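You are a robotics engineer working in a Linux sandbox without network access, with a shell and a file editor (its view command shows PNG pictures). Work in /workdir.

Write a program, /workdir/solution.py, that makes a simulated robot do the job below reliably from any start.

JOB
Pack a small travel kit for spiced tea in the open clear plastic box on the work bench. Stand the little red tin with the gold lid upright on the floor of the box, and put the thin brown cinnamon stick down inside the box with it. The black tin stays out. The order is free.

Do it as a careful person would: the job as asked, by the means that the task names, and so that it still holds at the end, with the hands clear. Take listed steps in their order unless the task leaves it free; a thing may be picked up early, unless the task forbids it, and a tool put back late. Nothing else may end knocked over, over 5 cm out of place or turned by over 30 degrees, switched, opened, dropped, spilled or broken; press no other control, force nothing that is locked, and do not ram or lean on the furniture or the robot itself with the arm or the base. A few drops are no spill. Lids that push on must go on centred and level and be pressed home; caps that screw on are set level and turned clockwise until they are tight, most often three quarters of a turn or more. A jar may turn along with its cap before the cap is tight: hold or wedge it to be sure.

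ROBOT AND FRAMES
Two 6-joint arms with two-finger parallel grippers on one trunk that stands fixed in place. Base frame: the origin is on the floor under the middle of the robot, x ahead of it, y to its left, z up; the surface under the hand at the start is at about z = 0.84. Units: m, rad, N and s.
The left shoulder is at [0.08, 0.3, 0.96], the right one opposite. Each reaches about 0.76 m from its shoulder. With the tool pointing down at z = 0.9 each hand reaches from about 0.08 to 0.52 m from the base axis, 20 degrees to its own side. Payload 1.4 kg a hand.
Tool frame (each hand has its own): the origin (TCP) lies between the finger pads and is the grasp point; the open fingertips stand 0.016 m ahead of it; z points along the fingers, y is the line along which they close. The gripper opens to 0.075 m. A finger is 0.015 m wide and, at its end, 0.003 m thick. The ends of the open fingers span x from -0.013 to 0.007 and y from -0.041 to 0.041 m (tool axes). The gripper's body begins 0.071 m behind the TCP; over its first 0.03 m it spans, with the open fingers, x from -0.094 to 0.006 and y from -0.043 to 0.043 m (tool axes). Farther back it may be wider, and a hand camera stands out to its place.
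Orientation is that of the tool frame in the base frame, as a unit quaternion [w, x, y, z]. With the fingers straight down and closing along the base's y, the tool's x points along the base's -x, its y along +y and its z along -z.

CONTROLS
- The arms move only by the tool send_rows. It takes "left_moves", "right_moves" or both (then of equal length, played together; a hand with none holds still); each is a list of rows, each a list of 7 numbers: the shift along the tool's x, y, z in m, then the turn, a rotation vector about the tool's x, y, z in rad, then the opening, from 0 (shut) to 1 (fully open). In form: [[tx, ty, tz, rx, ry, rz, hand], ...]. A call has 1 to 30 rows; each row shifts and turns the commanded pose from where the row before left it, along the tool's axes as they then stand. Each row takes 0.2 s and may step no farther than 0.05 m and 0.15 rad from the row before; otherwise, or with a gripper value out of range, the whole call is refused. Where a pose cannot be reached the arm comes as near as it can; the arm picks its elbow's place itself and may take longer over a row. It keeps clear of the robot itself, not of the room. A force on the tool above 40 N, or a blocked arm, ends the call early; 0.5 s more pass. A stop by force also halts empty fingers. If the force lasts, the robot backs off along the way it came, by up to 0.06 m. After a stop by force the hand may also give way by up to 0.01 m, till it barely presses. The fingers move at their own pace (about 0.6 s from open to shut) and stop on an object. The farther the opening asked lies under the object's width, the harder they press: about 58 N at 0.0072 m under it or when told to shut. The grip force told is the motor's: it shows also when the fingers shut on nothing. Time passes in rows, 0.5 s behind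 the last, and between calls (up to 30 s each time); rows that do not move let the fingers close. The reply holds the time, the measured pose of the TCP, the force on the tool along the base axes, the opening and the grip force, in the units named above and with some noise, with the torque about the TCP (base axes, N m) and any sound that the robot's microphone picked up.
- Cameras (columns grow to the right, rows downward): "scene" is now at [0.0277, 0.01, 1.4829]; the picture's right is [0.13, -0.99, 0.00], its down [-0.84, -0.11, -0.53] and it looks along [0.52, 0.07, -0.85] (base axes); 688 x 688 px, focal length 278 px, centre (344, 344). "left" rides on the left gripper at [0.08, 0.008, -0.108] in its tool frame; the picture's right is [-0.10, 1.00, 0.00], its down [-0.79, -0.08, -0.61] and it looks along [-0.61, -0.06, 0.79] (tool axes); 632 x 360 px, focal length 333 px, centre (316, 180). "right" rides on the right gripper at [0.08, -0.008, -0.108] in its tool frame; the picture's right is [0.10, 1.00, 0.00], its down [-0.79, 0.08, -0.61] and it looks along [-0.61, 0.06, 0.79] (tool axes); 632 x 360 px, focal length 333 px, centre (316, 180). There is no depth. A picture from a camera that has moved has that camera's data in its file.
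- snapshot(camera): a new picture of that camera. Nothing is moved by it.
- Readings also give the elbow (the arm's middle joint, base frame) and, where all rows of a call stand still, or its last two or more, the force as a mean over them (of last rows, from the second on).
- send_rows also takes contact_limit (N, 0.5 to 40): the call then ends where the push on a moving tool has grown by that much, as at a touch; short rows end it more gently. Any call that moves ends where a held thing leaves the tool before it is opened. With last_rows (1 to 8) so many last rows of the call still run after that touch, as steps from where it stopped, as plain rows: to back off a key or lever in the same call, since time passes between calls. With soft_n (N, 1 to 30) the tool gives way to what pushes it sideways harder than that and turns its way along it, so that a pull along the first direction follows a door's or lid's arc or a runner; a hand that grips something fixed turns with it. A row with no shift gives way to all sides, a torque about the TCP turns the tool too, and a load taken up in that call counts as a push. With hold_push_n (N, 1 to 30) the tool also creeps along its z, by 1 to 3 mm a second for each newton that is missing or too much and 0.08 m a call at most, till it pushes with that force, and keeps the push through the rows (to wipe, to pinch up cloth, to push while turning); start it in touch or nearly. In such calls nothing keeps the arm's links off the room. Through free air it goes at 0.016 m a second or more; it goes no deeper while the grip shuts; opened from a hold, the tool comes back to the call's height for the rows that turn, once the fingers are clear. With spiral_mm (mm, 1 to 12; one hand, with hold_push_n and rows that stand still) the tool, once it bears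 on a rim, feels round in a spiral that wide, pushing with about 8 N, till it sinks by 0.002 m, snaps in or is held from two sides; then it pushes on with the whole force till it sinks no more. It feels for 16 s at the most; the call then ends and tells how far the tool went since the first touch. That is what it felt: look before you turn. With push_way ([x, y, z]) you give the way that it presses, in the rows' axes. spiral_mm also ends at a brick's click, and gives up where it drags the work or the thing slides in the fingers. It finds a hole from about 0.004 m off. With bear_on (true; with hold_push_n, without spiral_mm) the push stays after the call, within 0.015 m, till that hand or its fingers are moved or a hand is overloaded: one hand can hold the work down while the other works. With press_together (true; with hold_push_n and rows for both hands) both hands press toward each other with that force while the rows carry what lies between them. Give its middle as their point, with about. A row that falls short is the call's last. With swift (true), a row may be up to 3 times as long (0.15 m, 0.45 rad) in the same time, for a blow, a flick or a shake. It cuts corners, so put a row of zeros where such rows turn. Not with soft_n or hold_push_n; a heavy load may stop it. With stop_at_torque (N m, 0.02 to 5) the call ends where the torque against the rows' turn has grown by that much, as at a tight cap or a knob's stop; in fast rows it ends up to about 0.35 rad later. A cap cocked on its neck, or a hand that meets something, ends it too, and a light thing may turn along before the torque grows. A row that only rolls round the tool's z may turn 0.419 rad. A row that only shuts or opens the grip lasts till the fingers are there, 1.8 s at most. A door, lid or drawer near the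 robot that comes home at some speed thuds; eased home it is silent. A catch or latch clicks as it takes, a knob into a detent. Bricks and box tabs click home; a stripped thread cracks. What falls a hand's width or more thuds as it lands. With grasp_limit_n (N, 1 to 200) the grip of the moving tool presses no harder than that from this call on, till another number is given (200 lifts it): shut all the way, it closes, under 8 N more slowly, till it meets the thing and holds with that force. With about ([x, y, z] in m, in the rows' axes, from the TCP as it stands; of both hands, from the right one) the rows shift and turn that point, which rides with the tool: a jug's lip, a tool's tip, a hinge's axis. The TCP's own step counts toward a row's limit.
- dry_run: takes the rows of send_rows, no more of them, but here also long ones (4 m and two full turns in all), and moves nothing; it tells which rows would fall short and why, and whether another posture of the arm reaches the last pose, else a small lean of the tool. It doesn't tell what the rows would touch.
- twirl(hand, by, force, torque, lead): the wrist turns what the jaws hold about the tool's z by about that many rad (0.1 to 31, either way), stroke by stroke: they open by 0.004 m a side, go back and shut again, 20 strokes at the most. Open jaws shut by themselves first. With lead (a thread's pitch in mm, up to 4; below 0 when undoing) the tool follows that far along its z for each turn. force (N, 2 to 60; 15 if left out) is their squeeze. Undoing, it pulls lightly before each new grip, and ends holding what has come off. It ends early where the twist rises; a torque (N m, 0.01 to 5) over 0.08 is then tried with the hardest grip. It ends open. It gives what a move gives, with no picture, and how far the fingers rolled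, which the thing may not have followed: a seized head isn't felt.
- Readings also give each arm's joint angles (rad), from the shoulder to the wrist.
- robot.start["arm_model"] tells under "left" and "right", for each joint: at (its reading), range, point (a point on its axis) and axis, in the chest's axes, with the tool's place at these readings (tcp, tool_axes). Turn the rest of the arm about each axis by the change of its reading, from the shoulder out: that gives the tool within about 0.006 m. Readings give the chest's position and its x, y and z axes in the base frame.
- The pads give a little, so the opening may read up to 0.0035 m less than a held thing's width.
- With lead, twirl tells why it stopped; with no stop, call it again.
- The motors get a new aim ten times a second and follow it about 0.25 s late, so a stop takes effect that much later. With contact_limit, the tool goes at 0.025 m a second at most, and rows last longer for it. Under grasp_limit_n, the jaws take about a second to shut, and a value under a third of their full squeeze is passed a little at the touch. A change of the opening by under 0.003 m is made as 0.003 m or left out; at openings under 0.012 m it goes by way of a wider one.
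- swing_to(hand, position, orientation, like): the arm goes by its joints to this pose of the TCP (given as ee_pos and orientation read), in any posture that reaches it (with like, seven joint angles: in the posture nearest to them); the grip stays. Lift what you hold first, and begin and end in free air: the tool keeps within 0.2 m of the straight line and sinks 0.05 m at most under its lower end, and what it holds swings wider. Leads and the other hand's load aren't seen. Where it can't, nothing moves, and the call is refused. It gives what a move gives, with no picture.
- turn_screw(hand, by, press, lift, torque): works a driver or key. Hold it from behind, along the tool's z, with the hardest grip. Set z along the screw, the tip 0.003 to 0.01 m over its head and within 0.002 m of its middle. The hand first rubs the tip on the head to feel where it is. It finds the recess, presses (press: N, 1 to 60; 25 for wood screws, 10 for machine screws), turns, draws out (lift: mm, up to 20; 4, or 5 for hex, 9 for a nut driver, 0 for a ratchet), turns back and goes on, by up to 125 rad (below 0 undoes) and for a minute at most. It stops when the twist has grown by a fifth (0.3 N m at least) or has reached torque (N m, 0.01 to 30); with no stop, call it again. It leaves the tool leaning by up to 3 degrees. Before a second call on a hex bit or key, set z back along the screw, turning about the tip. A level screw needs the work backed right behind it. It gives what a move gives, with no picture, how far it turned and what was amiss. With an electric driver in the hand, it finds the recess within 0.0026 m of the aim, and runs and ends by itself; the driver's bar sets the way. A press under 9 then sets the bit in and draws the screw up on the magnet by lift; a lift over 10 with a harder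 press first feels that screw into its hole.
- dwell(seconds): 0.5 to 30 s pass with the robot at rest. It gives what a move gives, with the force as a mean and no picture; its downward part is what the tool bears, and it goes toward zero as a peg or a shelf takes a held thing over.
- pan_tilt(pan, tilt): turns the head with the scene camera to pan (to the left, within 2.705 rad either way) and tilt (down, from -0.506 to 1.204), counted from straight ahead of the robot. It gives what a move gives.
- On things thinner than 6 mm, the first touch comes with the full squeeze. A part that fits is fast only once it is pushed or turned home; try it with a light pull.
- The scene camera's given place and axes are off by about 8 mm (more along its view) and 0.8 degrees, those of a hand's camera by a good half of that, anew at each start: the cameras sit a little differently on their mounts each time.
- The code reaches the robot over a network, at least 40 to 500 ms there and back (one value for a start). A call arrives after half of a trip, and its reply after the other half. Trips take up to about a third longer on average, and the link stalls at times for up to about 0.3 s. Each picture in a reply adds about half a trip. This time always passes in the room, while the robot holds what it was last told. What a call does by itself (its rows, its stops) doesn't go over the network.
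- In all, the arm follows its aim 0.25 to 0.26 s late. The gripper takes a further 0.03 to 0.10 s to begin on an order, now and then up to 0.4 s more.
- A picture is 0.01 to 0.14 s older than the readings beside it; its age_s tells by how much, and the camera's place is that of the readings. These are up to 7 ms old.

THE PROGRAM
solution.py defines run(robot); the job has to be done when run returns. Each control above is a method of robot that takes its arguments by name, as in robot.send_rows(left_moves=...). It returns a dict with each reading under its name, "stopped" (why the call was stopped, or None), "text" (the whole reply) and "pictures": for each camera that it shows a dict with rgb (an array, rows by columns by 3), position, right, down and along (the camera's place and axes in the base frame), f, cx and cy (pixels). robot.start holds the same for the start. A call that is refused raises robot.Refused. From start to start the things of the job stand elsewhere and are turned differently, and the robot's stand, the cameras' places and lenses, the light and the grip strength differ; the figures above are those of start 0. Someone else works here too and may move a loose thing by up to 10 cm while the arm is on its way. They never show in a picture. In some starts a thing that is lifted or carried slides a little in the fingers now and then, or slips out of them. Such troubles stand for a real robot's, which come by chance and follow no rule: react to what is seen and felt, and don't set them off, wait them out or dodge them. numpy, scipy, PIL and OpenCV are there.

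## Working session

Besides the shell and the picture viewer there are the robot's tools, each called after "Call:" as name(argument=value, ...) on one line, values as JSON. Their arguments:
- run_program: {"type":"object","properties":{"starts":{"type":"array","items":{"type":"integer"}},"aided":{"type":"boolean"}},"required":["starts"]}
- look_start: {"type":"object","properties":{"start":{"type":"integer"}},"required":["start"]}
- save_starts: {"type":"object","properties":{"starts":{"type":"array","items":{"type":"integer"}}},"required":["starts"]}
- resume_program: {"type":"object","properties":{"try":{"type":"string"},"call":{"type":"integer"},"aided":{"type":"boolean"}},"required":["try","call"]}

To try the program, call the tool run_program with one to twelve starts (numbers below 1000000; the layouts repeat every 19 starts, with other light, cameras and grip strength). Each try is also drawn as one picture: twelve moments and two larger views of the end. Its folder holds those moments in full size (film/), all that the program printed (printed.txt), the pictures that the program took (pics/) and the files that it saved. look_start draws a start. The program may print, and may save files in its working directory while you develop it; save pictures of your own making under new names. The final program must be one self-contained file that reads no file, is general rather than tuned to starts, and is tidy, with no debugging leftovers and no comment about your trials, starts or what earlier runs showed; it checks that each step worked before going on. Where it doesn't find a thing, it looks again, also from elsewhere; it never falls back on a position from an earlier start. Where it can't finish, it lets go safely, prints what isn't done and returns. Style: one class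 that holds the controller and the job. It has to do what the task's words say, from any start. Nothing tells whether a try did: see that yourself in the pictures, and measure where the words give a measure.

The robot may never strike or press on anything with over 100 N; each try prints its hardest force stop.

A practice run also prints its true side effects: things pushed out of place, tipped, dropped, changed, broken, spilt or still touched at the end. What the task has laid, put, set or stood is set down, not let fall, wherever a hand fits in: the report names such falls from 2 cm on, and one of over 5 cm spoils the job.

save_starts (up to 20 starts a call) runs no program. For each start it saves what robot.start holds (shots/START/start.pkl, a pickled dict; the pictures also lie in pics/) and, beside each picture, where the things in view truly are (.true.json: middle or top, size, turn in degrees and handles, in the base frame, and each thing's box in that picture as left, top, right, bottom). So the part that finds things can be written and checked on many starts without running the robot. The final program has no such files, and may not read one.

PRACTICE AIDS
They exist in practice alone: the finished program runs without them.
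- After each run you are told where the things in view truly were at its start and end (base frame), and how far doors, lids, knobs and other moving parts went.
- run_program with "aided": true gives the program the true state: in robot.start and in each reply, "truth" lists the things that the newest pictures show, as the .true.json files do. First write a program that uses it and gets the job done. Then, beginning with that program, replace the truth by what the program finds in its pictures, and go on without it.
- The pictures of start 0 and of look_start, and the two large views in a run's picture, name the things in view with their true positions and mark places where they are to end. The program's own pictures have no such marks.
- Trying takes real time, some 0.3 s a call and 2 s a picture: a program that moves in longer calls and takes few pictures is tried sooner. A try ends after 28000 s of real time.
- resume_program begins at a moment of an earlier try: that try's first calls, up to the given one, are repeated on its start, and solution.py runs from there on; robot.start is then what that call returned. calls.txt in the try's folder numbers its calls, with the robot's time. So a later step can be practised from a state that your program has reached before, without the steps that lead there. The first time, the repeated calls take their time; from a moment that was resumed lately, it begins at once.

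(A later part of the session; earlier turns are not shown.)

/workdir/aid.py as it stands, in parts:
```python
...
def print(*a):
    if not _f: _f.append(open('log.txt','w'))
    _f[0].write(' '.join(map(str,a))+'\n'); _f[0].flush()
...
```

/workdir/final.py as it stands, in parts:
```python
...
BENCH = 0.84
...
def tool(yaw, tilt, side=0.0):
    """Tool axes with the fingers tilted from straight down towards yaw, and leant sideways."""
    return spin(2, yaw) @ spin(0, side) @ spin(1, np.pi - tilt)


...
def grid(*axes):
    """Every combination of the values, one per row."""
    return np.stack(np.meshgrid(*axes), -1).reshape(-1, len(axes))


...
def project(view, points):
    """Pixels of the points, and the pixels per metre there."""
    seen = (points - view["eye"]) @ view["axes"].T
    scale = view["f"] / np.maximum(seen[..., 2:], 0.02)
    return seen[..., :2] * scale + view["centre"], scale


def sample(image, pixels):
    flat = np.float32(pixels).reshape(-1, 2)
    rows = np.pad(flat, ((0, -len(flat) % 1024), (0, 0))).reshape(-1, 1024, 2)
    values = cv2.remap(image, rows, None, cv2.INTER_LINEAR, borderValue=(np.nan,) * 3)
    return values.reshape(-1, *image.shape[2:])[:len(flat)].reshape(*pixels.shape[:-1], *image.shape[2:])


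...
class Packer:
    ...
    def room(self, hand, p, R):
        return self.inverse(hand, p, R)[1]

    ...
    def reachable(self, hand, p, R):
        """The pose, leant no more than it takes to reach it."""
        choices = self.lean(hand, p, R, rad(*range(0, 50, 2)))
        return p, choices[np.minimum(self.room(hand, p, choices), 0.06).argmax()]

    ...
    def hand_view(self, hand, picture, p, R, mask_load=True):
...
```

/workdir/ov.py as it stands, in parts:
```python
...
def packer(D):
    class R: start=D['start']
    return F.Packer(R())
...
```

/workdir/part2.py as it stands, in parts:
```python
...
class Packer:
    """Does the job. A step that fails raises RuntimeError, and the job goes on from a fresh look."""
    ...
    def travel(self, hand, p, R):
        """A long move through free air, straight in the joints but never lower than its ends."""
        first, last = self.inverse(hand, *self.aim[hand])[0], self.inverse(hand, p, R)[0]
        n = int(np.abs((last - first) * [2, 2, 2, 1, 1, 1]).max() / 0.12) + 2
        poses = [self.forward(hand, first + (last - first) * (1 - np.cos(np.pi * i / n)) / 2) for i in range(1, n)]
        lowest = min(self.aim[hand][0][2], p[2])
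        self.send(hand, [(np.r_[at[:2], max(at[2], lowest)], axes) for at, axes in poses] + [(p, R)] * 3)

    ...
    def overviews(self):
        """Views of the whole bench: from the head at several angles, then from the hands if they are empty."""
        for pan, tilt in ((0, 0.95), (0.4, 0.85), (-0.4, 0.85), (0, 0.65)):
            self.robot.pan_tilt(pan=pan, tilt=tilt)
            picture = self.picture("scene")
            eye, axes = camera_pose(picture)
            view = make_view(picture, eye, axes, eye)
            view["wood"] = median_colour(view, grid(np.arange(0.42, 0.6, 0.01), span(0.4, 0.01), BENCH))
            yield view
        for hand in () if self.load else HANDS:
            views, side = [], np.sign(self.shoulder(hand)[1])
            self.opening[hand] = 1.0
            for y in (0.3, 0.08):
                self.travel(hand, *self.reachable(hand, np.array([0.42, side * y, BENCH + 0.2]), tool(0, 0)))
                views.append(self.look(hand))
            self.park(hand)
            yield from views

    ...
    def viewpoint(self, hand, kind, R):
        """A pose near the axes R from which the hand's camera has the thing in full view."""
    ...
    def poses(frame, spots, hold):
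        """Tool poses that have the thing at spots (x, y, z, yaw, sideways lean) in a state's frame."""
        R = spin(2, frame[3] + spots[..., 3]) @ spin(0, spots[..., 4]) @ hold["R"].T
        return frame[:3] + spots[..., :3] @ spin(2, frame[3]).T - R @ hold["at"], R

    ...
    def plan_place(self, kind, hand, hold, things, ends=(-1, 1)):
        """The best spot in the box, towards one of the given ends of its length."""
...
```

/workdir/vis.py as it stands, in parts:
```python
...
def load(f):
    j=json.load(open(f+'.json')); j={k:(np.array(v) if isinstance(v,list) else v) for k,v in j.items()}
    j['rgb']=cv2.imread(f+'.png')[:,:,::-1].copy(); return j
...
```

```bash
cd /workdir && cat devtail.py inject.py mk.sh sm.sh; ls; ls runs
```

```text
# ======================= DEV LOGGING (not part of the final program)
import pickle as _pk, copy as _cp, time as _tm, traceback as _tb
np.set_printoptions(precision=1, suppress=True, linewidth=200)
_K = {'rooibos tea caddy': 'tin', 'black tea caddy': 'black', 'food box': 'box', 'cinnamon stick': 'stick'}
class _Log:
    def __init__(s, robot):
        s.r = robot; s.start = robot.start; s.Refused = robot.Refused; s.f = open('log.txt', 'w'); s.log = []; s.T = {}; s.last = robot.start; s.stack = []; s.P = None
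        s.truth(robot.start)
    def w(s, *a): s.f.write(f"{s.last['time_s']:6.1f} " + '  ' * len(s.stack) + ' '.join(map(str, a)) + '\n'); s.f.flush()
    def truth(s, r):
        tr = r.get('truth')
        for t in (tr if isinstance(tr, list) else tr['things']) if tr else []:
            k = _K.get(t['name'])
            if k and 'centre' in t:
                c = np.array(t['centre'], float)
                if k != 'stick': c[2] = t['foot_top_z'][0]
                n = dict(at=c, yaw=np.radians(t['yaw'] + 90 * (k == 'stick')), tilt=t.get('tilt'))
                held = s.P is not None and s.P.load and s.P.load['kind'] == k
                if k in s.T and not held and np.linalg.norm(c - s.T[k]['at']) > 0.004: s.w('>> TRUTH', k, 'moved', (c - s.T[k]['at']) * 1e3, 'to', c * 1e3, 'tilt', n['tilt'])
                s.T[k] = n
    def __getattr__(s, name):
        def call(**kw):
            r = getattr(s.r, name)(**kw)
            if 'time_s' in r: s.last = r
            s.truth(r)
            if name == 'snapshot':
                P = s.P; s.log.append(dict(tag='/'.join(s.stack), cam=kw['camera'], pic=r['pictures'][kw['camera']], truth=_cp.deepcopy(s.T), load=_cp.deepcopy(P.load), things=_cp.deepcopy(P.things), packed=_cp.deepcopy(P.packed),
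                    reading={k: v for k, v in s.last.items() if k not in ('pictures', 'truth', 'arm_model')}, fits=[]))
            return r
        return call
def _err(L, k, x):
    T = L.T.get(k)
    if T is None: return f"{k} {x[:3]*1e3}"
    return f"{k} {(x[:3]-T['at'])*1e3}" + (f" {(np.degrees(x[3]-T['yaw'])+90)%180-90:.1f}°" if k in ('box', 'stick') else '') + (f" w{np.degrees(x[4:6])}" if abs(x[4]) > 2e-3 else '')
def run(robot):
    L = _Log(robot); P = Packer(L); L.P = P; g = globals(); _search = search; _print = print
    def search2(view, kind, *a, **k):
        r = _search(view, kind, *a, **k)
        if L.log and L.log[-1]['cam'] != 'scene' and 'survey' not in L.stack:
            L.w(f"#{len(L.log)-1} search {r[0][0]:.2f} red {redness(view, kind, r[0][1]):.2f}", _err(L, kind, r[0][1])); L.log[-1]['fits'].append((kind, r[0][1]))
        return r
    g['search'] = search2
    g['print'] = lambda *a: (L.w('PRINT', *a), _print(*a))
    def wrap(name, after=None):
        f = getattr(P, name, None)
        if f is None: return
        def h(*a, **k):
            L.stack.append(name + ''.join('_' + x for x in a if isinstance(x, str) and x not in HANDS))
            try: r = f(*a, **k)
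            finally: L.stack.pop()
            if after: after(r, *a, **k)
            return r
        setattr(P, name, h)
    def plan_done(r, *a): L.w('plan', r['kind'], r['hand'], f"score {r['score']:.1f} tilt {np.degrees(np.arccos(-r['hold']['R'][2,2])):.0f}", 'pick', np.degrees(r['pick'][3:]), 'place', None if r.get('place') is None else (r['place'][:2] * 1e3, np.degrees(r['place'][3:])))
    def track_done(r, hand, kind, *a): L.log[-1]['fits'].append((kind, r[0])); L.w(f"#{len(L.log)-1} track", _err(L, kind, r[0]))
    def load_done(r, hand, *a):
        h = P.load; t = np.arctan2(h['R'][0, 2], -h['R'][2, 2]); n = P.hold(h['kind'], abs(t)); L.log[-1]['held'] = _cp.deepcopy(h)
        L.w(f"#{len(L.log)-1} load tilt {np.degrees(t):.1f} off", (h['at'] - n['at']) @ h['R'] * 1e3, 'w', P.width(hand), 'true', inhand(hand))
    def inhand(hand):
        T = L.T.get(P.load['kind']); p, R = P.pose(hand)
        return T and f"{(T['at'] - p) @ R * 1e3} est {P.load['at'] * 1e3} tilt {T['tilt']}"
    def rel(k):
        if k in L.T and 'box' in L.T: return f"true {(L.T[k]['at']-L.T['box']['at'])@spin(2,L.T['box']['yaw'])*1e3}"
    wrap('survey', lambda r, *a, **k: L.w('survey', ' | '.join(_err(L, k, x) for k, x in P.things.items())))
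    wrap('plan', plan_done); wrap('sight'); wrap('track', track_done); wrap('reseat', load_done)
    wrap('touch_down', lambda r, hand, p, R: L.w(f'touch {r*1e3:.1f} xy', (P.pose(hand)[0] - p)[:2] * 1e3, 'F', P.reading[hand + '_force']))
    wrap('inspect', lambda r, *a: L.w('inspect', P.done, [f"{k} {local(P.packed['box'], x[:3]) * 1e3} {rel(k)}" for k, x in P.packed.items() if k != 'box']))
    wrap('settle', lambda r, hand, p, R, weights=(1, 1, .1), **k: np.linalg.norm((P.pose(hand)[0] - p) * weights) > 0.003 and L.w('settle miss', (P.pose(hand)[0] - p) * 1e3))
    for n in ('pick', 'place', 'set_down', 'set_aside'): wrap(n, lambda r, *a, n=n, **k: L.w(n, 'done'))
    if '_inject' in g: _inject(P, L, g)
    try: P.work()
    except Exception: L.w(_tb.format_exc()); raise
    finally: _pk.dump(dict(start=robot.start, log=L.log), open('log.pkl', 'wb'))

# fault injection, chosen by layout
def _inject(P, L, g):
    y = L.T['box']['at'][1]; once = set()
    def first(k):
        if k in once: return False
        once.add(k); return True
    def near(v): return abs(y - v) < 0.0015
    if near(0.014) or near(0.279):      # the head camera misses the stick / the tins
        kind = 'stick' if near(0.014) else 'tin'; sc = g['scan']
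        g['scan'] = lambda view, k: [] if k == kind and view['colour'].shape[0] > 500 else sc(view, k)
    if near(0.142) or near(0.211):      # each thing is set aside once
        pl = P.place
        P.place = lambda ends: P.set_aside() if first(P.load['kind']) else pl(ends)
    if near(0.001) or near(0.028):      # each thing falls once from carrying height, over the bench / near the box
        name = 'rise' if near(0.001) else 'viewpoint'; tr = P.travel
        def travel(hand, p, R):
            if P.load and near(0.001) and first(P.load['kind']): drop(hand)
            tr(hand, p, R)
            if P.load and near(0.028) and first(P.load['kind']): drop(hand)
        def drop(hand):
            L.w('PRINT drop'); P.grip(hand, P.width(hand) + 0.006); P.send(hand, [P.aim[hand]] * 3); P.grip(hand, 0)
        P.travel = travel
cat part1.py part2.py > final.py; cat final.py devtail.py > solution.py; python -c "import ast;ast.parse(open('solution.py').read())"; wc -l final.py
# short summary of logs
for d in "$@"; do echo "== $d"; grep "TRUTH\|PRINT\|touch\|inspect {\|inspect set\|miss\|Error" $d/log.txt | sed 's/  */ /g; s/ F \[.*//; s/ to \[.*\] tilt/ tilt/; s/PRINT //; s/>> TRUTH/T/' | grep -v "Done:" | cut -c1-170; done
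__pycache__
aid.py
boxx.pkl
canv.npy
data.py
devtail.py
final.py
final_v2.py
fit0.py
inject.py
kin.py
lay.pkl
lv.py
mk.sh
mo.py
mont.py
mount.pkl
ov.py
part1.py
part2.py
part2_v1.py
part2_v2.py
pics
runs
see.py
see2.py
shots
sm.sh
sol_aided.py
solution.py
st.py
start0
summ.py
t1.py
t10.py
t11.py
t12.py
t13.py
t14.py
t15.py
t16.py
t17.py
t18.py
t19.py
t2.py
t20.py
t21.py
t22.py
t23.py
t24.py
t25.py
t26.py
t27.py
t28.py
t3.py
t4.py
t5.py
t6.py
t7.py
t8.py
t9.py
v
vis.py
002_start0
003_start0
004_start2
005_start2
006_start2
007_start0
007_start1
007_start13
007_start16
007_start17
007_start5
007_start7
007_start9
011_start0
011_start2
011_start5
012_start0
012_start2
012_start3
012_start4
012_start5
012_start6
013_start0
013_start10
013_start11
013_start12
013_start13
013_start14
013_start15
013_start7
013_start8
013_start9
014_start100
014_start101
014_start102
014_start103
014_start104
014_start105
014_start106
014_start107
014_start108
014_start109
014_start110
014_start111
015_start0
015_start13
015_start3
015_start5
015_start6
015_start7
```

```bash
cd /workdir && cp final.py solution.py && sed -n 268,296p part2.py; cat runs/015_start5/log.txt | cut -c1-200 | head -40; echo; cat runs/015_start7/log.txt | cut -c1-200 | head -70
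```

```text
    def rejections(self, kind, state):
        return sum(name == kind and apart(state, other) < 0.03 for name, other in self.rejected)

    def viewpoint(self, hand, kind, R):
        """A pose near the axes R from which the hand's camera has the thing in full view."""
        state = self.things[kind]
        if kind == "box":
            points = np.vstack([rounded(a, b, 0.02, z, 2) for a, b, z in ((0.08, 0.045, RIM), (0.1, 0.065, RIM),
                                                                          (0.07, 0.035, 0))])
        else:
            points = np.vstack([arc(0.05, 0, 0, 340, 17), SHAPE[kind]])
        points = points @ spin(2, state[3]).T + state[:3]
        centre = points.mean(0)
        choices = grid(span(0.06, 0.015), span(0.1, 0.025), np.arange(0.08, 0.2, 0.02), rad(-8, 0, 8, 16, 24))
        axes = self.lean(hand, centre, R, choices[:, 3])
        p = centre - np.einsum("nij,nj->ni", axes, choices[:, :3])
        view = self.hand_view(hand, self.robot.start["pictures"][hand], np.zeros(3), np.eye(3))
        shown = (sample(view["hidden"], project(view, (points - p[:, None]) @ axes)[0]) < 0.5).mean(1)
        beyond = np.maximum(p[:, 0] - centre[0], 0) + np.maximum(np.abs(p[:, 1]) - max(abs(centre[1]), 0.4), 0)
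        score = (shown - 2 * np.linalg.norm(p - centre, axis=1) - 0.3 * np.abs(choices[:, 3]) - 3 * beyond
                 + 20 * np.minimum(self.room(hand, p, axes) - 0.06, 0)
                 + 50 * np.minimum(p[:, 2] - (CARRY if self.load else CARRY - 0.02), 0))
        return p[score.argmax()], axes[score.argmax()]

    def sight(self, hand, kind, R):
        """Takes the hand's camera to a thing; returns the view, the thing's state and its covariance."""
        guess = self.things[kind]
        swing = (0, 0.4, -0.4)[self.rejections(kind, guess) % 3]
        self.rise(hand, CARRY - 0.02)
  42.1 survey box [-14.1  -8.4  -4.4] 0.1° | stick [ 284.4 -623.3   -0.4] 69.8° | tin [-12.9  -5.9  -0.2] | black [-12.5  -3.9  -1.3]
  42.1 plan tin right score -1.1 tilt 22 pick [40.  0.] place (array([-33.,   3.]), array([98.,  0.]))
  52.2     #6 search 0.90 red 0.61 tin [ 2.4 -0.2  2.8] w[-3.7  2.8]
  56.0   #7 track tin [-0.4  3.2  5. ] w[-4.   2.5]
  61.7   #8 track tin [-1.3  4.2  5.7] w[-4.1  2.4]
  65.6   #9 load tilt -22.4 off [-0.4  0.2  0.9] w 0.0503 true [16.7 -6.5 42.9] est [11.3  0.2 39.2] tilt 0
  68.4 pick done
  74.2     #10 load tilt -21.9 off [-0.   0.8  0.2] w 0.0501 true [17.  -1.1 43.1] est [10.9  0.8 40.1] tilt 4
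  74.2     #10 search 0.82 red -0.02 box [ 7.3 -7.6  0.3] -4.6° w[-4.2 -0.3]
  80.4     #11 load tilt -21.8 off [0.1 0.6 0. ] w 0.0501 true [21.4  3.3 45.9] est [10.8  0.6 40.3] tilt 6
  80.4   #11 track box [ 0.1 -0.6  5.3] -4.7° w[-4.5 -1.1]
 103.5     touch -1.0 xy [-0.3  0.1] F [-4.4, -2.3, 1.8]
 106.1   set_down done
 110.5       #12 search 0.83 red -0.11 box [ 6.9 -2.6 -1.3] -5.2° w[-5.   2.2]
 110.5     #12 search 0.47 red 0.01 tin [ 7.5  1.5 -0.2] w[-4.9  2.2]
 115.0       #13 search 0.81 red -0.16 box [2.4 2.6 2.3] -4.2° w[-4.9  0.8]
 115.0     #13 search 0.62 red 0.03 tin [2.4 6.  2.2] w[-4.9  0.9]
 115.0   inspect {'tin'} ['tin [-34.2   1.    3.8] true [34.7 -0.2  4. ]']
 115.0 place done
 155.8 survey box [-14.1  -8.2  -4.4] -0.1° | tin [-13.8  -7.2  -4.5] | stick [ 286.  -623.8   -0.5] 71.2° | black [-12.5  -3.7  -1.3]
 155.8 plan stick right score -2.1 tilt 42 pick [-12.   0.] place (array([30.,  0.]), array([0., 0.]))
 165.5     #20 search 0.23 red -0.01 stick [ 252.9 -658.9   -0.4] 75.9°
 165.5 PRINT Setback: the cinnamon stick is not where it was seen
 203.6 survey box [-12.4  -7.5  -4.5] -0.2° | tin [-12.1  -6.5  -4.7] | stick [ 281.7 -623.    -0.4] 71.8° | black [-12.7  -3.9  -1.2]
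 203.6 plan stick right score -2.1 tilt 42 pick [-12.   0.] place (array([32.,  0.]), array([0., 0.]))
 213.1     #27 search 0.28 red -0.01 stick [ 254.6 -656.2   -0.4] -80.3° w[ 0.2 -0.1]
 213.1 PRINT Setback: the cinnamon stick is not where it was seen
 251.4 survey box [-13.8  -7.9  -4.4] -0.1° | tin [-13.5  -7.   -4.5] | stick [ 284.2 -623.1   -0.4] 69.4° | black [-12.7  -3.9  -1.3]
 251.4 plan stick right score -2.1 tilt 42 pick [-12.   0.] place (array([32.,  0.]), array([0., 0.]))
 260.2     #34 search 0.25 red -0.07 stick [ 309.4 -647.4   -0.4] 69.4°
 260.2 PRINT Setback: the cinnamon stick is not where it was seen
 319.5 survey box [-12.7  -7.4  -4.7] -0.2° | tin [-12.4  -6.4  -4.8] | black [-12.7  -3.9  -1.3]
 331.7     #43 search 0.72 red -0.09 box [ 1.8  6.  -2. ] 0.9° w[-1.1 -1.5]
 331.7   #43 search 0.69 red 0.09 tin [ 3.4  4.2 -2. ] w[-1.1 -1.5]
 331.7   #43 search 0.19 red -0.07 stick [171.5 -99.2   1.5] 81.1° w[-1.1 -1.5]
 336.1     #44 search 0.82 red -0.24 box [ 1.2  5.8 -4.6] 1.5° w[-1.8 -0.1]
 336.1   #44 search 0.77 red -0.13 tin [ 3.   4.7 -4. ] w[-1.9 -0.2]
 336.1   #44 search 0.25 red -0.09 stick [116.2 -62.   -0.8] 80.6° w[-1.8 -0.1]
 342.7     #45 search 0.76 red -0.08 box [ 0.9  8.4 -2.4] 1.4° w[-0.4 -0.6]
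 342.7   #45 search 0.67 red 0.10 tin [ 2.5  6.5 -1.8] w[-0.5 -0.6]

  14.6 survey box [-7.1 -0.6  0.1] 0.4° | stick [-7.7  1.4 -0.7] -0.7° | tin [-1.7  1.  -0.4] | black [ 0.1 -0.3 -0.3]
  14.6 plan tin right score -0.8 tilt 22 pick [30.  0.] place (array([-30.,   3.]), array([98.,  0.]))
  27.6     #1 search 0.85 red 0.65 tin [-0.7 -6.2 -3.6] w[-0.5 -3.3]
  30.0   #2 track tin [ 1.3 -6.3 -3.1] w[-0.5 -3.5]
  40.8   settle miss [-1.1 -1.3 -2.8]
  40.8   #3 track tin [ 0.7 -6.  -2.7] w[-0.6 -3.4]
  46.4   #4 load tilt -21.9 off [ 0.5 -0.1  0.7] w 0.0498 true [ 6.7  4.  38.1] est [10.2 -0.1 39.8] tilt 0
  49.5 pick done
  55.6     PRINT drop
  62.4 PRINT Setback: the red tin has slipped out of the fingers
  76.5 survey box [-7.6 -0.6  0.5] 0.3° | stick [-8.   1.5 -0.7] -0.4° | tin [-9.4  0.8  5.3] | black [ 0.2 -0.4 -0.3]
  76.5 plan tin right score -0.8 tilt 22 pick [40.  0.] place (array([-30.,   3.]), array([98.,  0.]))
  89.1     #7 search 0.44 red -0.20 tin [-57.9 -40.6   5.6]
  89.1 PRINT Setback: the red tin is not where it was seen
 102.2 survey box [-7.5 -0.6  0.5] -0.1° | stick [-8.6  2.3 -0.7] 0.7° | tin [128.6 616.2   4.7] | black [ 0.3 -0.4 -0.3]
 102.2 plan tin left score -2.5 tilt 37 pick [-20.   0.] place (array([36., -3.]), array([-74.,   0.]))
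 111.6     #9 search 0.44 red 0.67 tin [160.3 660.2   2.8] w[3.8 0. ]
 111.6 PRINT Setback: the red tin is not where it was seen
 121.8 survey box [-7.5 -0.7 -0.1] 0.2° | stick [-7.8  1.4 -0.7] -0.4° | tin [-8.7  0.9  5.2] | black [ 0.1 -0.4 -0.3]
 121.8 plan tin right score -0.8 tilt 22 pick [40.  0.] place (array([-30.,   3.]), array([98.,  0.]))
 133.9     #11 search 0.45 red 0.03 tin [-20.2 -20.5   4.3] w[-0.4 -1.1]
 133.9 PRINT Setback: the red tin is not where it was seen
 147.1 survey box [-7.5 -0.6  0.3] 0.0° | stick [-7.9  1.5 -0.7] -0.7° | tin [127.8 616.5   4.7] | black [ 0.1 -0.5 -0.3]
 147.1 plan tin left score -2.4 tilt 37 pick [-20.   0.] place (array([36., -3.]), array([-74.,   0.]))
 157.2     #13 search 0.46 red 0.49 tin [100.4 654.6   4.5] w[-1.6 -2. ]
 157.2 PRINT Setback: the red tin is not where it was seen
 167.8 survey box [-7.5 -0.8  0.2] -0.2° | stick [-8.   1.3 -0.7] -0.0° | tin [-9.3  1.   5.4] | black [ 0.2 -0.4 -0.3]
 167.8 plan tin right score -0.8 tilt 22 pick [40.  0.] place (array([-30.,   3.]), array([98.,  0.]))
 180.5     #15 search 0.47 red 0.09 tin [-30.5 -12.    2.7] w[-3.  -3.9]
 180.5 PRINT Setback: the red tin is not where it was seen
 194.6 survey box [-7.5 -0.8  0.5] -0.1° | stick [-8.   1.2 -0.7] -0.2° | tin [124.4 615.5   4.7] | black [ 0.3 -0.4 -0.3]
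 194.6 plan tin left score -2.2 tilt 37 pick [-20.   0.] place (array([36., -3.]), array([-74.,   0.]))
 204.2     #17 search 0.28 red 0.01 tin [ 81.1 645.9   5.6] w[-2.9  3. ]
 204.2 PRINT Setback: the red tin is not where it was seen
 214.4 survey box [-7.5 -0.8  0.5] 0.8° | stick [-8.   1.3 -0.7] -0.6° | tin [  36.2 -150.3    4.7]
 214.4 plan tin right score -0.8 tilt 22 pick [30.  0.] place (array([-30.,   3.]), array([98.,  0.]))
 224.8     #19 search 0.93 red 0.05 tin [  41.3 -152.8   -1.2] w[-0.9 -4.7]
 224.8 PRINT Setback: this tin is not the red one
 290.7 survey box [-7.6 -0.7  0.6] -0.1° | stick [-8.   1.5 -0.7] -0.5° | black [ 0.3 -0.4 -0.4]
 290.7 plan stick left score -0.1 tilt 27 pick [0. 0.] place (array([-24.,  -5.]), array([-9.,  0.]))
 302.8     #28 search 1.00 red 0.30 stick [-0.4 -3.9  1.2] 0.7° w[1.  0.6]
 306.6   #29 track stick [-1.8 -0.7  2.1] 0.6° w[1.  0.4]
 312.4   #30 track stick [-2.1  0.8  2.3] 0.7° w[1.1 0.3]
 322.5   touch -1.6 xy [ 0.6 -0.5] F [-1.3, 0.0, 2.2]
 329.9 pick done
 335.8     PRINT drop
 340.2 PRINT Setback: the cinnamon stick has slipped out of the fingers
 409.8 survey box [-7.3 -0.5 -0.1] 0.6° | stick [809.3 953.5 839.3] -85.8° | black [ 0.4 -0.1 -0.3]
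 409.8 plan stick right score -0.2 tilt 17 pick [0. 0.] place (array([-24.,   0.]), array([0., 0.]))
 423.0     >> TRUTH box moved [73. -1.  0.] to [510.  27. 840.] tilt 0
 423.0     #41 search 0.67 red 0.42 stick [814.2 944.4 838.9] 87.7° w[-0.6 -1.3]
 423.0 PRINT Setback: the cinnamon stick is not where it was seen
 436.3 PRINT Not done: the red tin was not seen in place in the box.
 436.3 PRINT Not done: the cinnamon stick was not seen in place in the box.
```

```bash
cd /workdir && cat ov.py; cat data.py; cat t27.py
```

```text
import sys,pickle,cv2,numpy as np
import final as F
# ov.py run cols scale [tags]: pictures with the fits drawn in
def packer(D):
    class R: start=D['start']
    return F.Packer(R())
def draw(im,view,kind,state,col,k=1):
    px=F.project(view,F.placed(view,F.OUTLINE[kind][:,:3],state))[0]
    for p in px: cv2.circle(im,(int(round((p[0]+.5)*k-.5)),int(round((p[1]+.5)*k-.5))),1 if k<1.5 else 2,col,-1)
def view_of(P,e,**k):
    P.reading=e['reading']; P.load=e['load']; h=e['cam']
    return P.hand_view(h,e['pic'],*P.pose(h),**k)
if __name__=='__main__':
    D=pickle.load(open(sys.argv[1]+'/log.pkl','rb')); L=D['log']; cols=int(sys.argv[2]); sc=float(sys.argv[3]); ims=[]; P=packer(D)
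    for i,e in enumerate(L):
        if sys.argv[4:] and not any((t in e['tag'] and not t.isdigit()) or t==str(i) for t in sys.argv[4:]): continue
        im=e['pic']['rgb'][:,:,::-1].copy()
        if e['cam']=='scene': im=cv2.resize(cv2.resize(im[230:470,133:555],(632,360),interpolation=cv2.INTER_CUBIC),None,fx=sc,fy=sc)
        else:
            im=cv2.resize(im,None,fx=sc,fy=sc,interpolation=cv2.INTER_AREA if sc<1 else cv2.INTER_CUBIC)
            v=view_of(P,e)
            for kind,st in e['fits']: draw(im,v,kind,st,dict(box=(255,0,0),tin=(0,255,0),stick=(255,0,255))[kind],sc)
            if e.get('held'):
                h=e['held']; R=h['R'].T; p=-R@h['at']
                draw(im,P.hand_view(e['cam'],e['pic'],p,R),h['kind'],np.zeros(7),(255,255,0),sc)
            im=im[::-1,::-1].copy()
        cv2.putText(im,f"{i} {e['tag']}",(3,im.shape[0]-6),0,0.5,(255,255,0),1); ims.append(im)
    while len(ims)%cols: ims.append(np.zeros_like(ims[0]))
    cv2.imwrite('v/a.png',np.vstack([np.hstack(ims[i:i+cols]) for i in range(0,len(ims),cols)]))
import pickle,glob,json,numpy as np
from aid import from_truth
def shots(ns=None):
    out=[]
    for n in (ns if ns is not None else sorted(int(p.split('/')[1]) for p in glob.glob('shots/*'))):
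        s=pickle.load(open(f'shots/{n}/start.pkl','rb'))
        T=from_truth(json.load(open(f'shots/{n}/pics/000_scene.true.json')),{})
        out.append(dict(name=f's{n}',pic=s['pictures']['scene'],truth=T,start=s,tag='shot',cam='scene'))
    return out
def logs(pat='runs/*',tags=None):
    out=[]
    for f in sorted(glob.glob(pat+'/log.pkl')):
        D=pickle.load(open(f,'rb'))
        bl=[e['truth']['black'] for e in D['log'] if 'black' in e.get('truth',{})]
        for i,e in enumerate(D['log']):
            if bl and 'truth' in e: e['truth'].setdefault('black',bl[0])
            if 'pic' in e and (tags is None or e['tag'] in tags): out.append(dict(e,name=f.split('/')[1].replace('start','')+':'+str(i),start=D['start']))
    return out
import sys,glob,pickle
from final import *
import ov
from multiprocessing import Pool
def seen(view,o,s):
    v=contrast(view,o,s,np.zeros(1),0.0015)[0]; v=v[np.isfinite(v)].clip(-1,1); return round(float(v.mean()),2),round(len(v)/len(o),2)
def one(f):
    D=pickle.load(open(f,'rb')); L=D['log']; P=ov.packer(D); out=[]
    for i,e in enumerate(L):
        n=f'{f[5:-8]}:{i}'
        if 'track' in e['tag'] and e['fits']:
            e['load']=e.get('held',e['load']); k,s=e['fits'][0]; out.append(('track '+k,seen(ov.view_of(P,e),OUTLINE[k],s),n))
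        if e.get('held'):
            h=e['held']; R=h['R'].T; P.reading=e['reading']; P.load=None
            out.append(('held '+h['kind'],(round(float(support(P.hand_view(e['cam'],e['pic'],-R@h['at'],R),OUTLINE[h['kind']],np.zeros(7))),2),),n))
        if 'inspect' in e['tag'] or e['tag'].endswith('place/sight_box'):
            e['load']=e.get('held',e['load']); view=ov.view_of(P,e); box=e['fits'][0][1]
            for kind in ('tin','stick'):
                there=kind in e['packed']
                guess = box + np.r_[0, 0, FLOOR + STICK_R * (kind == "stick"), np.zeros(4)]; best=(0,0)
                for score, state, _ in search(view, kind, guess, (0.055, 0.055), np.pi / 2, 0.002, 0.005, 12):
                    if box_gap(box, SHAPE[kind] @ spin(2, state[3]).T + state[:3], True).min() > -0.008: best=(round(score,2),round(float(redness(view,kind,state)),2)); break
                out.append((f"{'inspect' if 'inspect' in e['tag'] else 'sight'} {kind} {there}",best,n))
    return out
R=sum(Pool(2).map(one,sorted(sum((glob.glob(p+'/log.pkl') for p in sys.argv[1:]),[]))),[])
for k in sorted({r[0] for r in R}):
    v=sorted((r[1],r[2]) for r in R if r[0]==k); print(k,len(v),'low',v[:4],'med',v[len(v)//2][0],'high',[x[0] for x in v[-4:]])
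```

```bash
cd /workdir && python ov.py runs/015_start5 2 1.0 2 3 4 5
```

```text
(no output)
```

View /workdir/v/a.png

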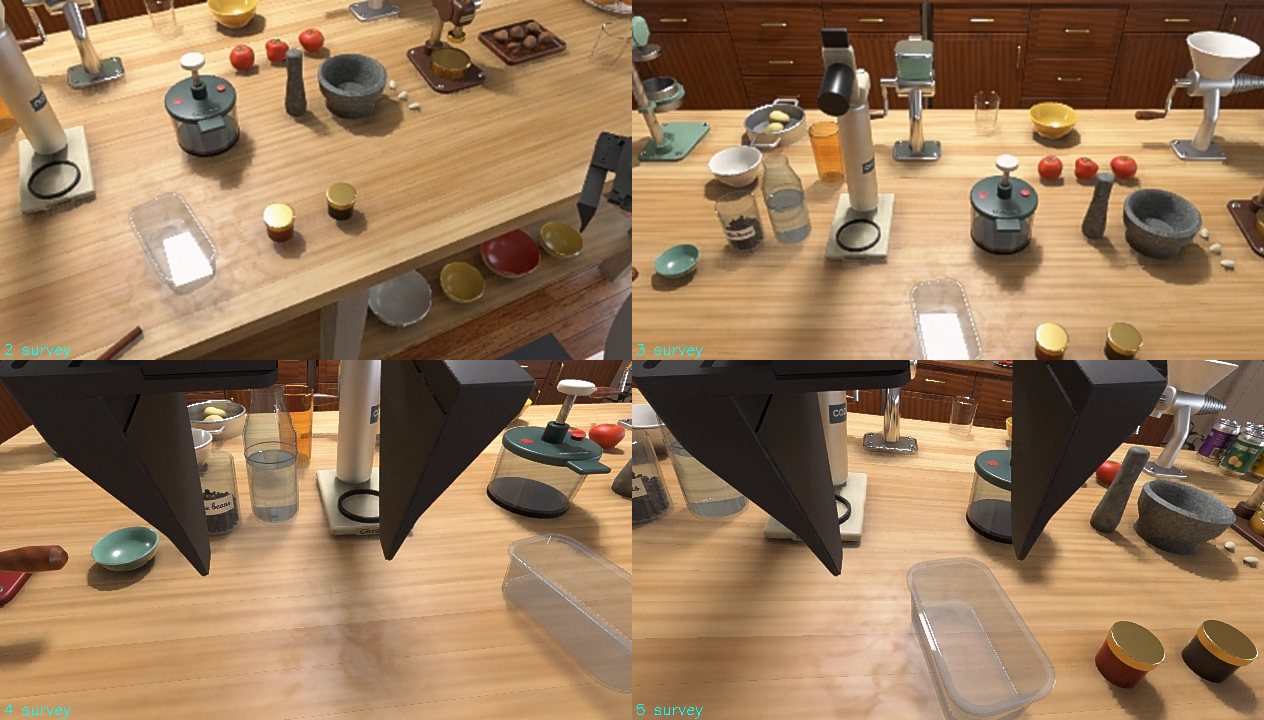

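```bash
cd /workdir && cat > t29.py <<'E'
import pickle,ov
from final import *
D=pickle.load(open('runs/015_start5/log.pkl','rb')); P=ov.packer(D)
for x,z,t in itertools.product((0.3,0.33,0.36),(0.17,0.2),(0,)):
  for y in (0.34,0.1):
    p,R=P.reachable('left',np.array([x,y,BENCH+z]),tool(0,t))
    v=P.hand_view('left',D['start']['pictures']['left'],p,R)
    g=grid(np.arange(0.3,0.7,0.01),[y-0.12,y,y+0.12],BENCH)
    ok=sample(v['hidden'],project(v,g)[0])<0.5
    print(x,y,z,round(np.degrees(np.arccos(-R[2,2]))),round(float(P.room('left',p,R)),2),[(round(g[ok&(abs(g[:,1]-yy)<1e-6),0].min(),2),round(g[ok&(abs(g[:,1]-yy)<1e-6),0].max(),2)) if (ok&(abs(g[:,1]-yy)<1e-6)).any() else None for yy in (y-0.12,y,y+0.12)])
E
python t29.py | sed 's/np.float64//g'
```

```text
0.3 0.34 0.17 0 0.1 [((0.3), (0.69)), ((0.3), (0.69)), ((0.3), (0.69))]
0.3 0.1 0.17 2 0.09 [((0.3), (0.69)), ((0.3), (0.69)), ((0.3), (0.69))]
0.3 0.34 0.2 6 0.07 [((0.3), (0.69)), ((0.3), (0.69)), ((0.3), (0.69))]
0.3 0.1 0.2 8 0.09 [((0.3), (0.69)), ((0.3), (0.69)), ((0.3), (0.47))]
0.33 0.34 0.17 0 0.08 [((0.3), (0.69)), ((0.3), (0.69)), ((0.31), (0.69))]
0.33 0.1 0.17 4 0.1 [((0.3), (0.69)), ((0.31), (0.69)), ((0.32), (0.69))]
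0.33 0.34 0.2 6 0.07 [((0.31), (0.69)), ((0.32), (0.69)), ((0.33), (0.69))]
0.33 0.1 0.2 8 0.06 [((0.32), (0.69)), ((0.32), (0.69)), ((0.33), (0.5))]
0.36 0.34 0.17 2 0.09 [((0.32), (0.69)), ((0.33), (0.69)), ((0.34), (0.69))]
0.36 0.1 0.17 6 0.11 [((0.33), (0.69)), ((0.34), (0.69)), ((0.35), (0.51))]
0.36 0.34 0.2 8 0.09 [((0.35), (0.69)), ((0.36), (0.69)), ((0.37), (0.69))]
0.36 0.1 0.2 10 0.07 [((0.35), (0.69)), ((0.36), (0.69)), ((0.37), (0.54))]
```

```bash
cd /workdir && python - <<'E'
s=open('part2.py').read()
s=s.replace("""            for y in (0.3, 0.08):
                self.travel(hand, *self.reachable(hand, np.array([0.42, side * y, BENCH + 0.2]), tool(0, 0)))""","""            for y in (0.34, 0.1):
                self.travel(hand, *self.reachable(hand, np.array([0.32, side * y, BENCH + 0.18]), tool(0, 0)))""")
s=s.replace("""        score = (shown - 2 * np.linalg.norm(p - centre, axis=1)""","""        if self.load:   # A load is kept over the bench.
            beyond += np.maximum(min(other[0] for other in (self.load["origin"], *self.things.values())) - p[:, 0], 0)
        score = (shown - 2 * np.linalg.norm(p - centre, axis=1)""")
open('part2.py','w').write(s)
E
sh mk.sh
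cat > t30.py <<'E'
import pickle,ov,glob,sys
from final import *
import final_v2
for f in sorted(glob.glob('runs/01[34]*/log.pkl')):
    D=pickle.load(open(f,'rb')); P=ov.packer(D); o=[]
    for e in D['log']:
        if e['tag'].endswith('place/sight_box') and e['load']:
            P.reading=e['reading']; P.load=e['load']; P.things=e['things']; h=e['cam']
            sc,spot=P.plan_place(P.load['kind'],h,P.load,P.things)
            R=P.poses(P.things['box'],spot,P.load)[1]
            a=final_v2.Packer.viewpoint(P,h,'box',R)[0]; b=P.viewpoint(h,'box',R)[0]
            front=min(x[0] for x in (P.load['origin'],*P.things.values()))
            o.append(f"front {front:.3f} box {P.things['box'][0]:.3f} old {a[0]:.3f} new {b[0]:.3f}")
    print(f[5:-8],' | '.join(o))
E
python t30.py
```

```text
935 final.py
013_start0 front 0.463 box 0.599 old 0.532 new 0.532 | front 0.463 box 0.599 old 0.465 new 0.465
013_start10 front 0.472 box 0.472 old 0.409 new 0.421 | front 0.471 box 0.471 old 0.345 new 0.471
013_start11 front 0.402 box 0.453 old 0.435 new 0.435 | front 0.402 box 0.454 old 0.312 new 0.393
013_start12 front 0.472 box 0.472 old 0.446 new 0.467 | front 0.472 box 0.472 old 0.326 new 0.473
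013_start13 front 0.470 box 0.550 old 0.514 new 0.514 | front 0.470 box 0.550 old 0.418 new 0.550
013_start14 front 0.389 box 0.446 old 0.446 new 0.446 | front 0.389 box 0.446 old 0.334 new 0.440
013_start15 front 0.492 box 0.519 old 0.483 new 0.492 | front 0.491 box 0.519 old 0.465 new 0.465
013_start7 front 0.430 box 0.430 old 0.383 new 0.437 | front 0.400 box 0.430 old 0.299 new 0.352
013_start8 front 0.441 box 0.524 old 0.493 new 0.493 | front 0.441 box 0.526 old 0.380 new 0.531
013_start9 front 0.451 box 0.490 old 0.458 new 0.458 | front 0.451 box 0.490 old 0.374 new 0.485
014_start100 front 0.382 box 0.499 old 0.431 new 0.431 | front 0.382 box 0.497 old 0.384 new 0.384
014_start101 front 0.410 box 0.425 old 0.389 new 0.420 | front 0.410 box 0.425 old 0.362 new 0.431
014_start102 front 0.408 box 0.408 old 0.429 new 0.429 | front 0.383 box 0.408 old 0.378 new 0.378
014_start103 front 0.427 box 0.502 old 0.481 new 0.481 | front 0.427 box 0.502 old 0.357 new 0.503
014_start104 front 0.453 box 0.492 old 0.420 new 0.453 | front 0.453 box 0.493 old 0.378 new 0.479
014_start105 front 0.481 box 0.481 old 0.419 new 0.438 | front 0.480 box 0.480 old 0.355 new 0.456
014_start106 front 0.383 box 0.434 old 0.399 new 0.399 | front 0.383 box 0.434 old 0.289 new 0.381
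014_start107 front 0.479 box 0.479 old 0.476 new 0.476 | front 0.479 box 0.479 old 0.333 new 0.490
014_start108 front 0.464 box 0.544 old 0.514 new 0.514 | front 0.464 box 0.544 old 0.423 new 0.502
014_start109 front 0.422 box 0.474 old 0.420 new 0.420 | front 0.422 box 0.476 old 0.341 new 0.428
014_start110 front 0.486 box 0.513 old 0.503 new 0.503 | front 0.486 box 0.513 old 0.407 new 0.459
014_start111 front 0.392 box 0.452 old 0.457 new 0.457 | front 0.392 box 0.452 old 0.331 new 0.422
```

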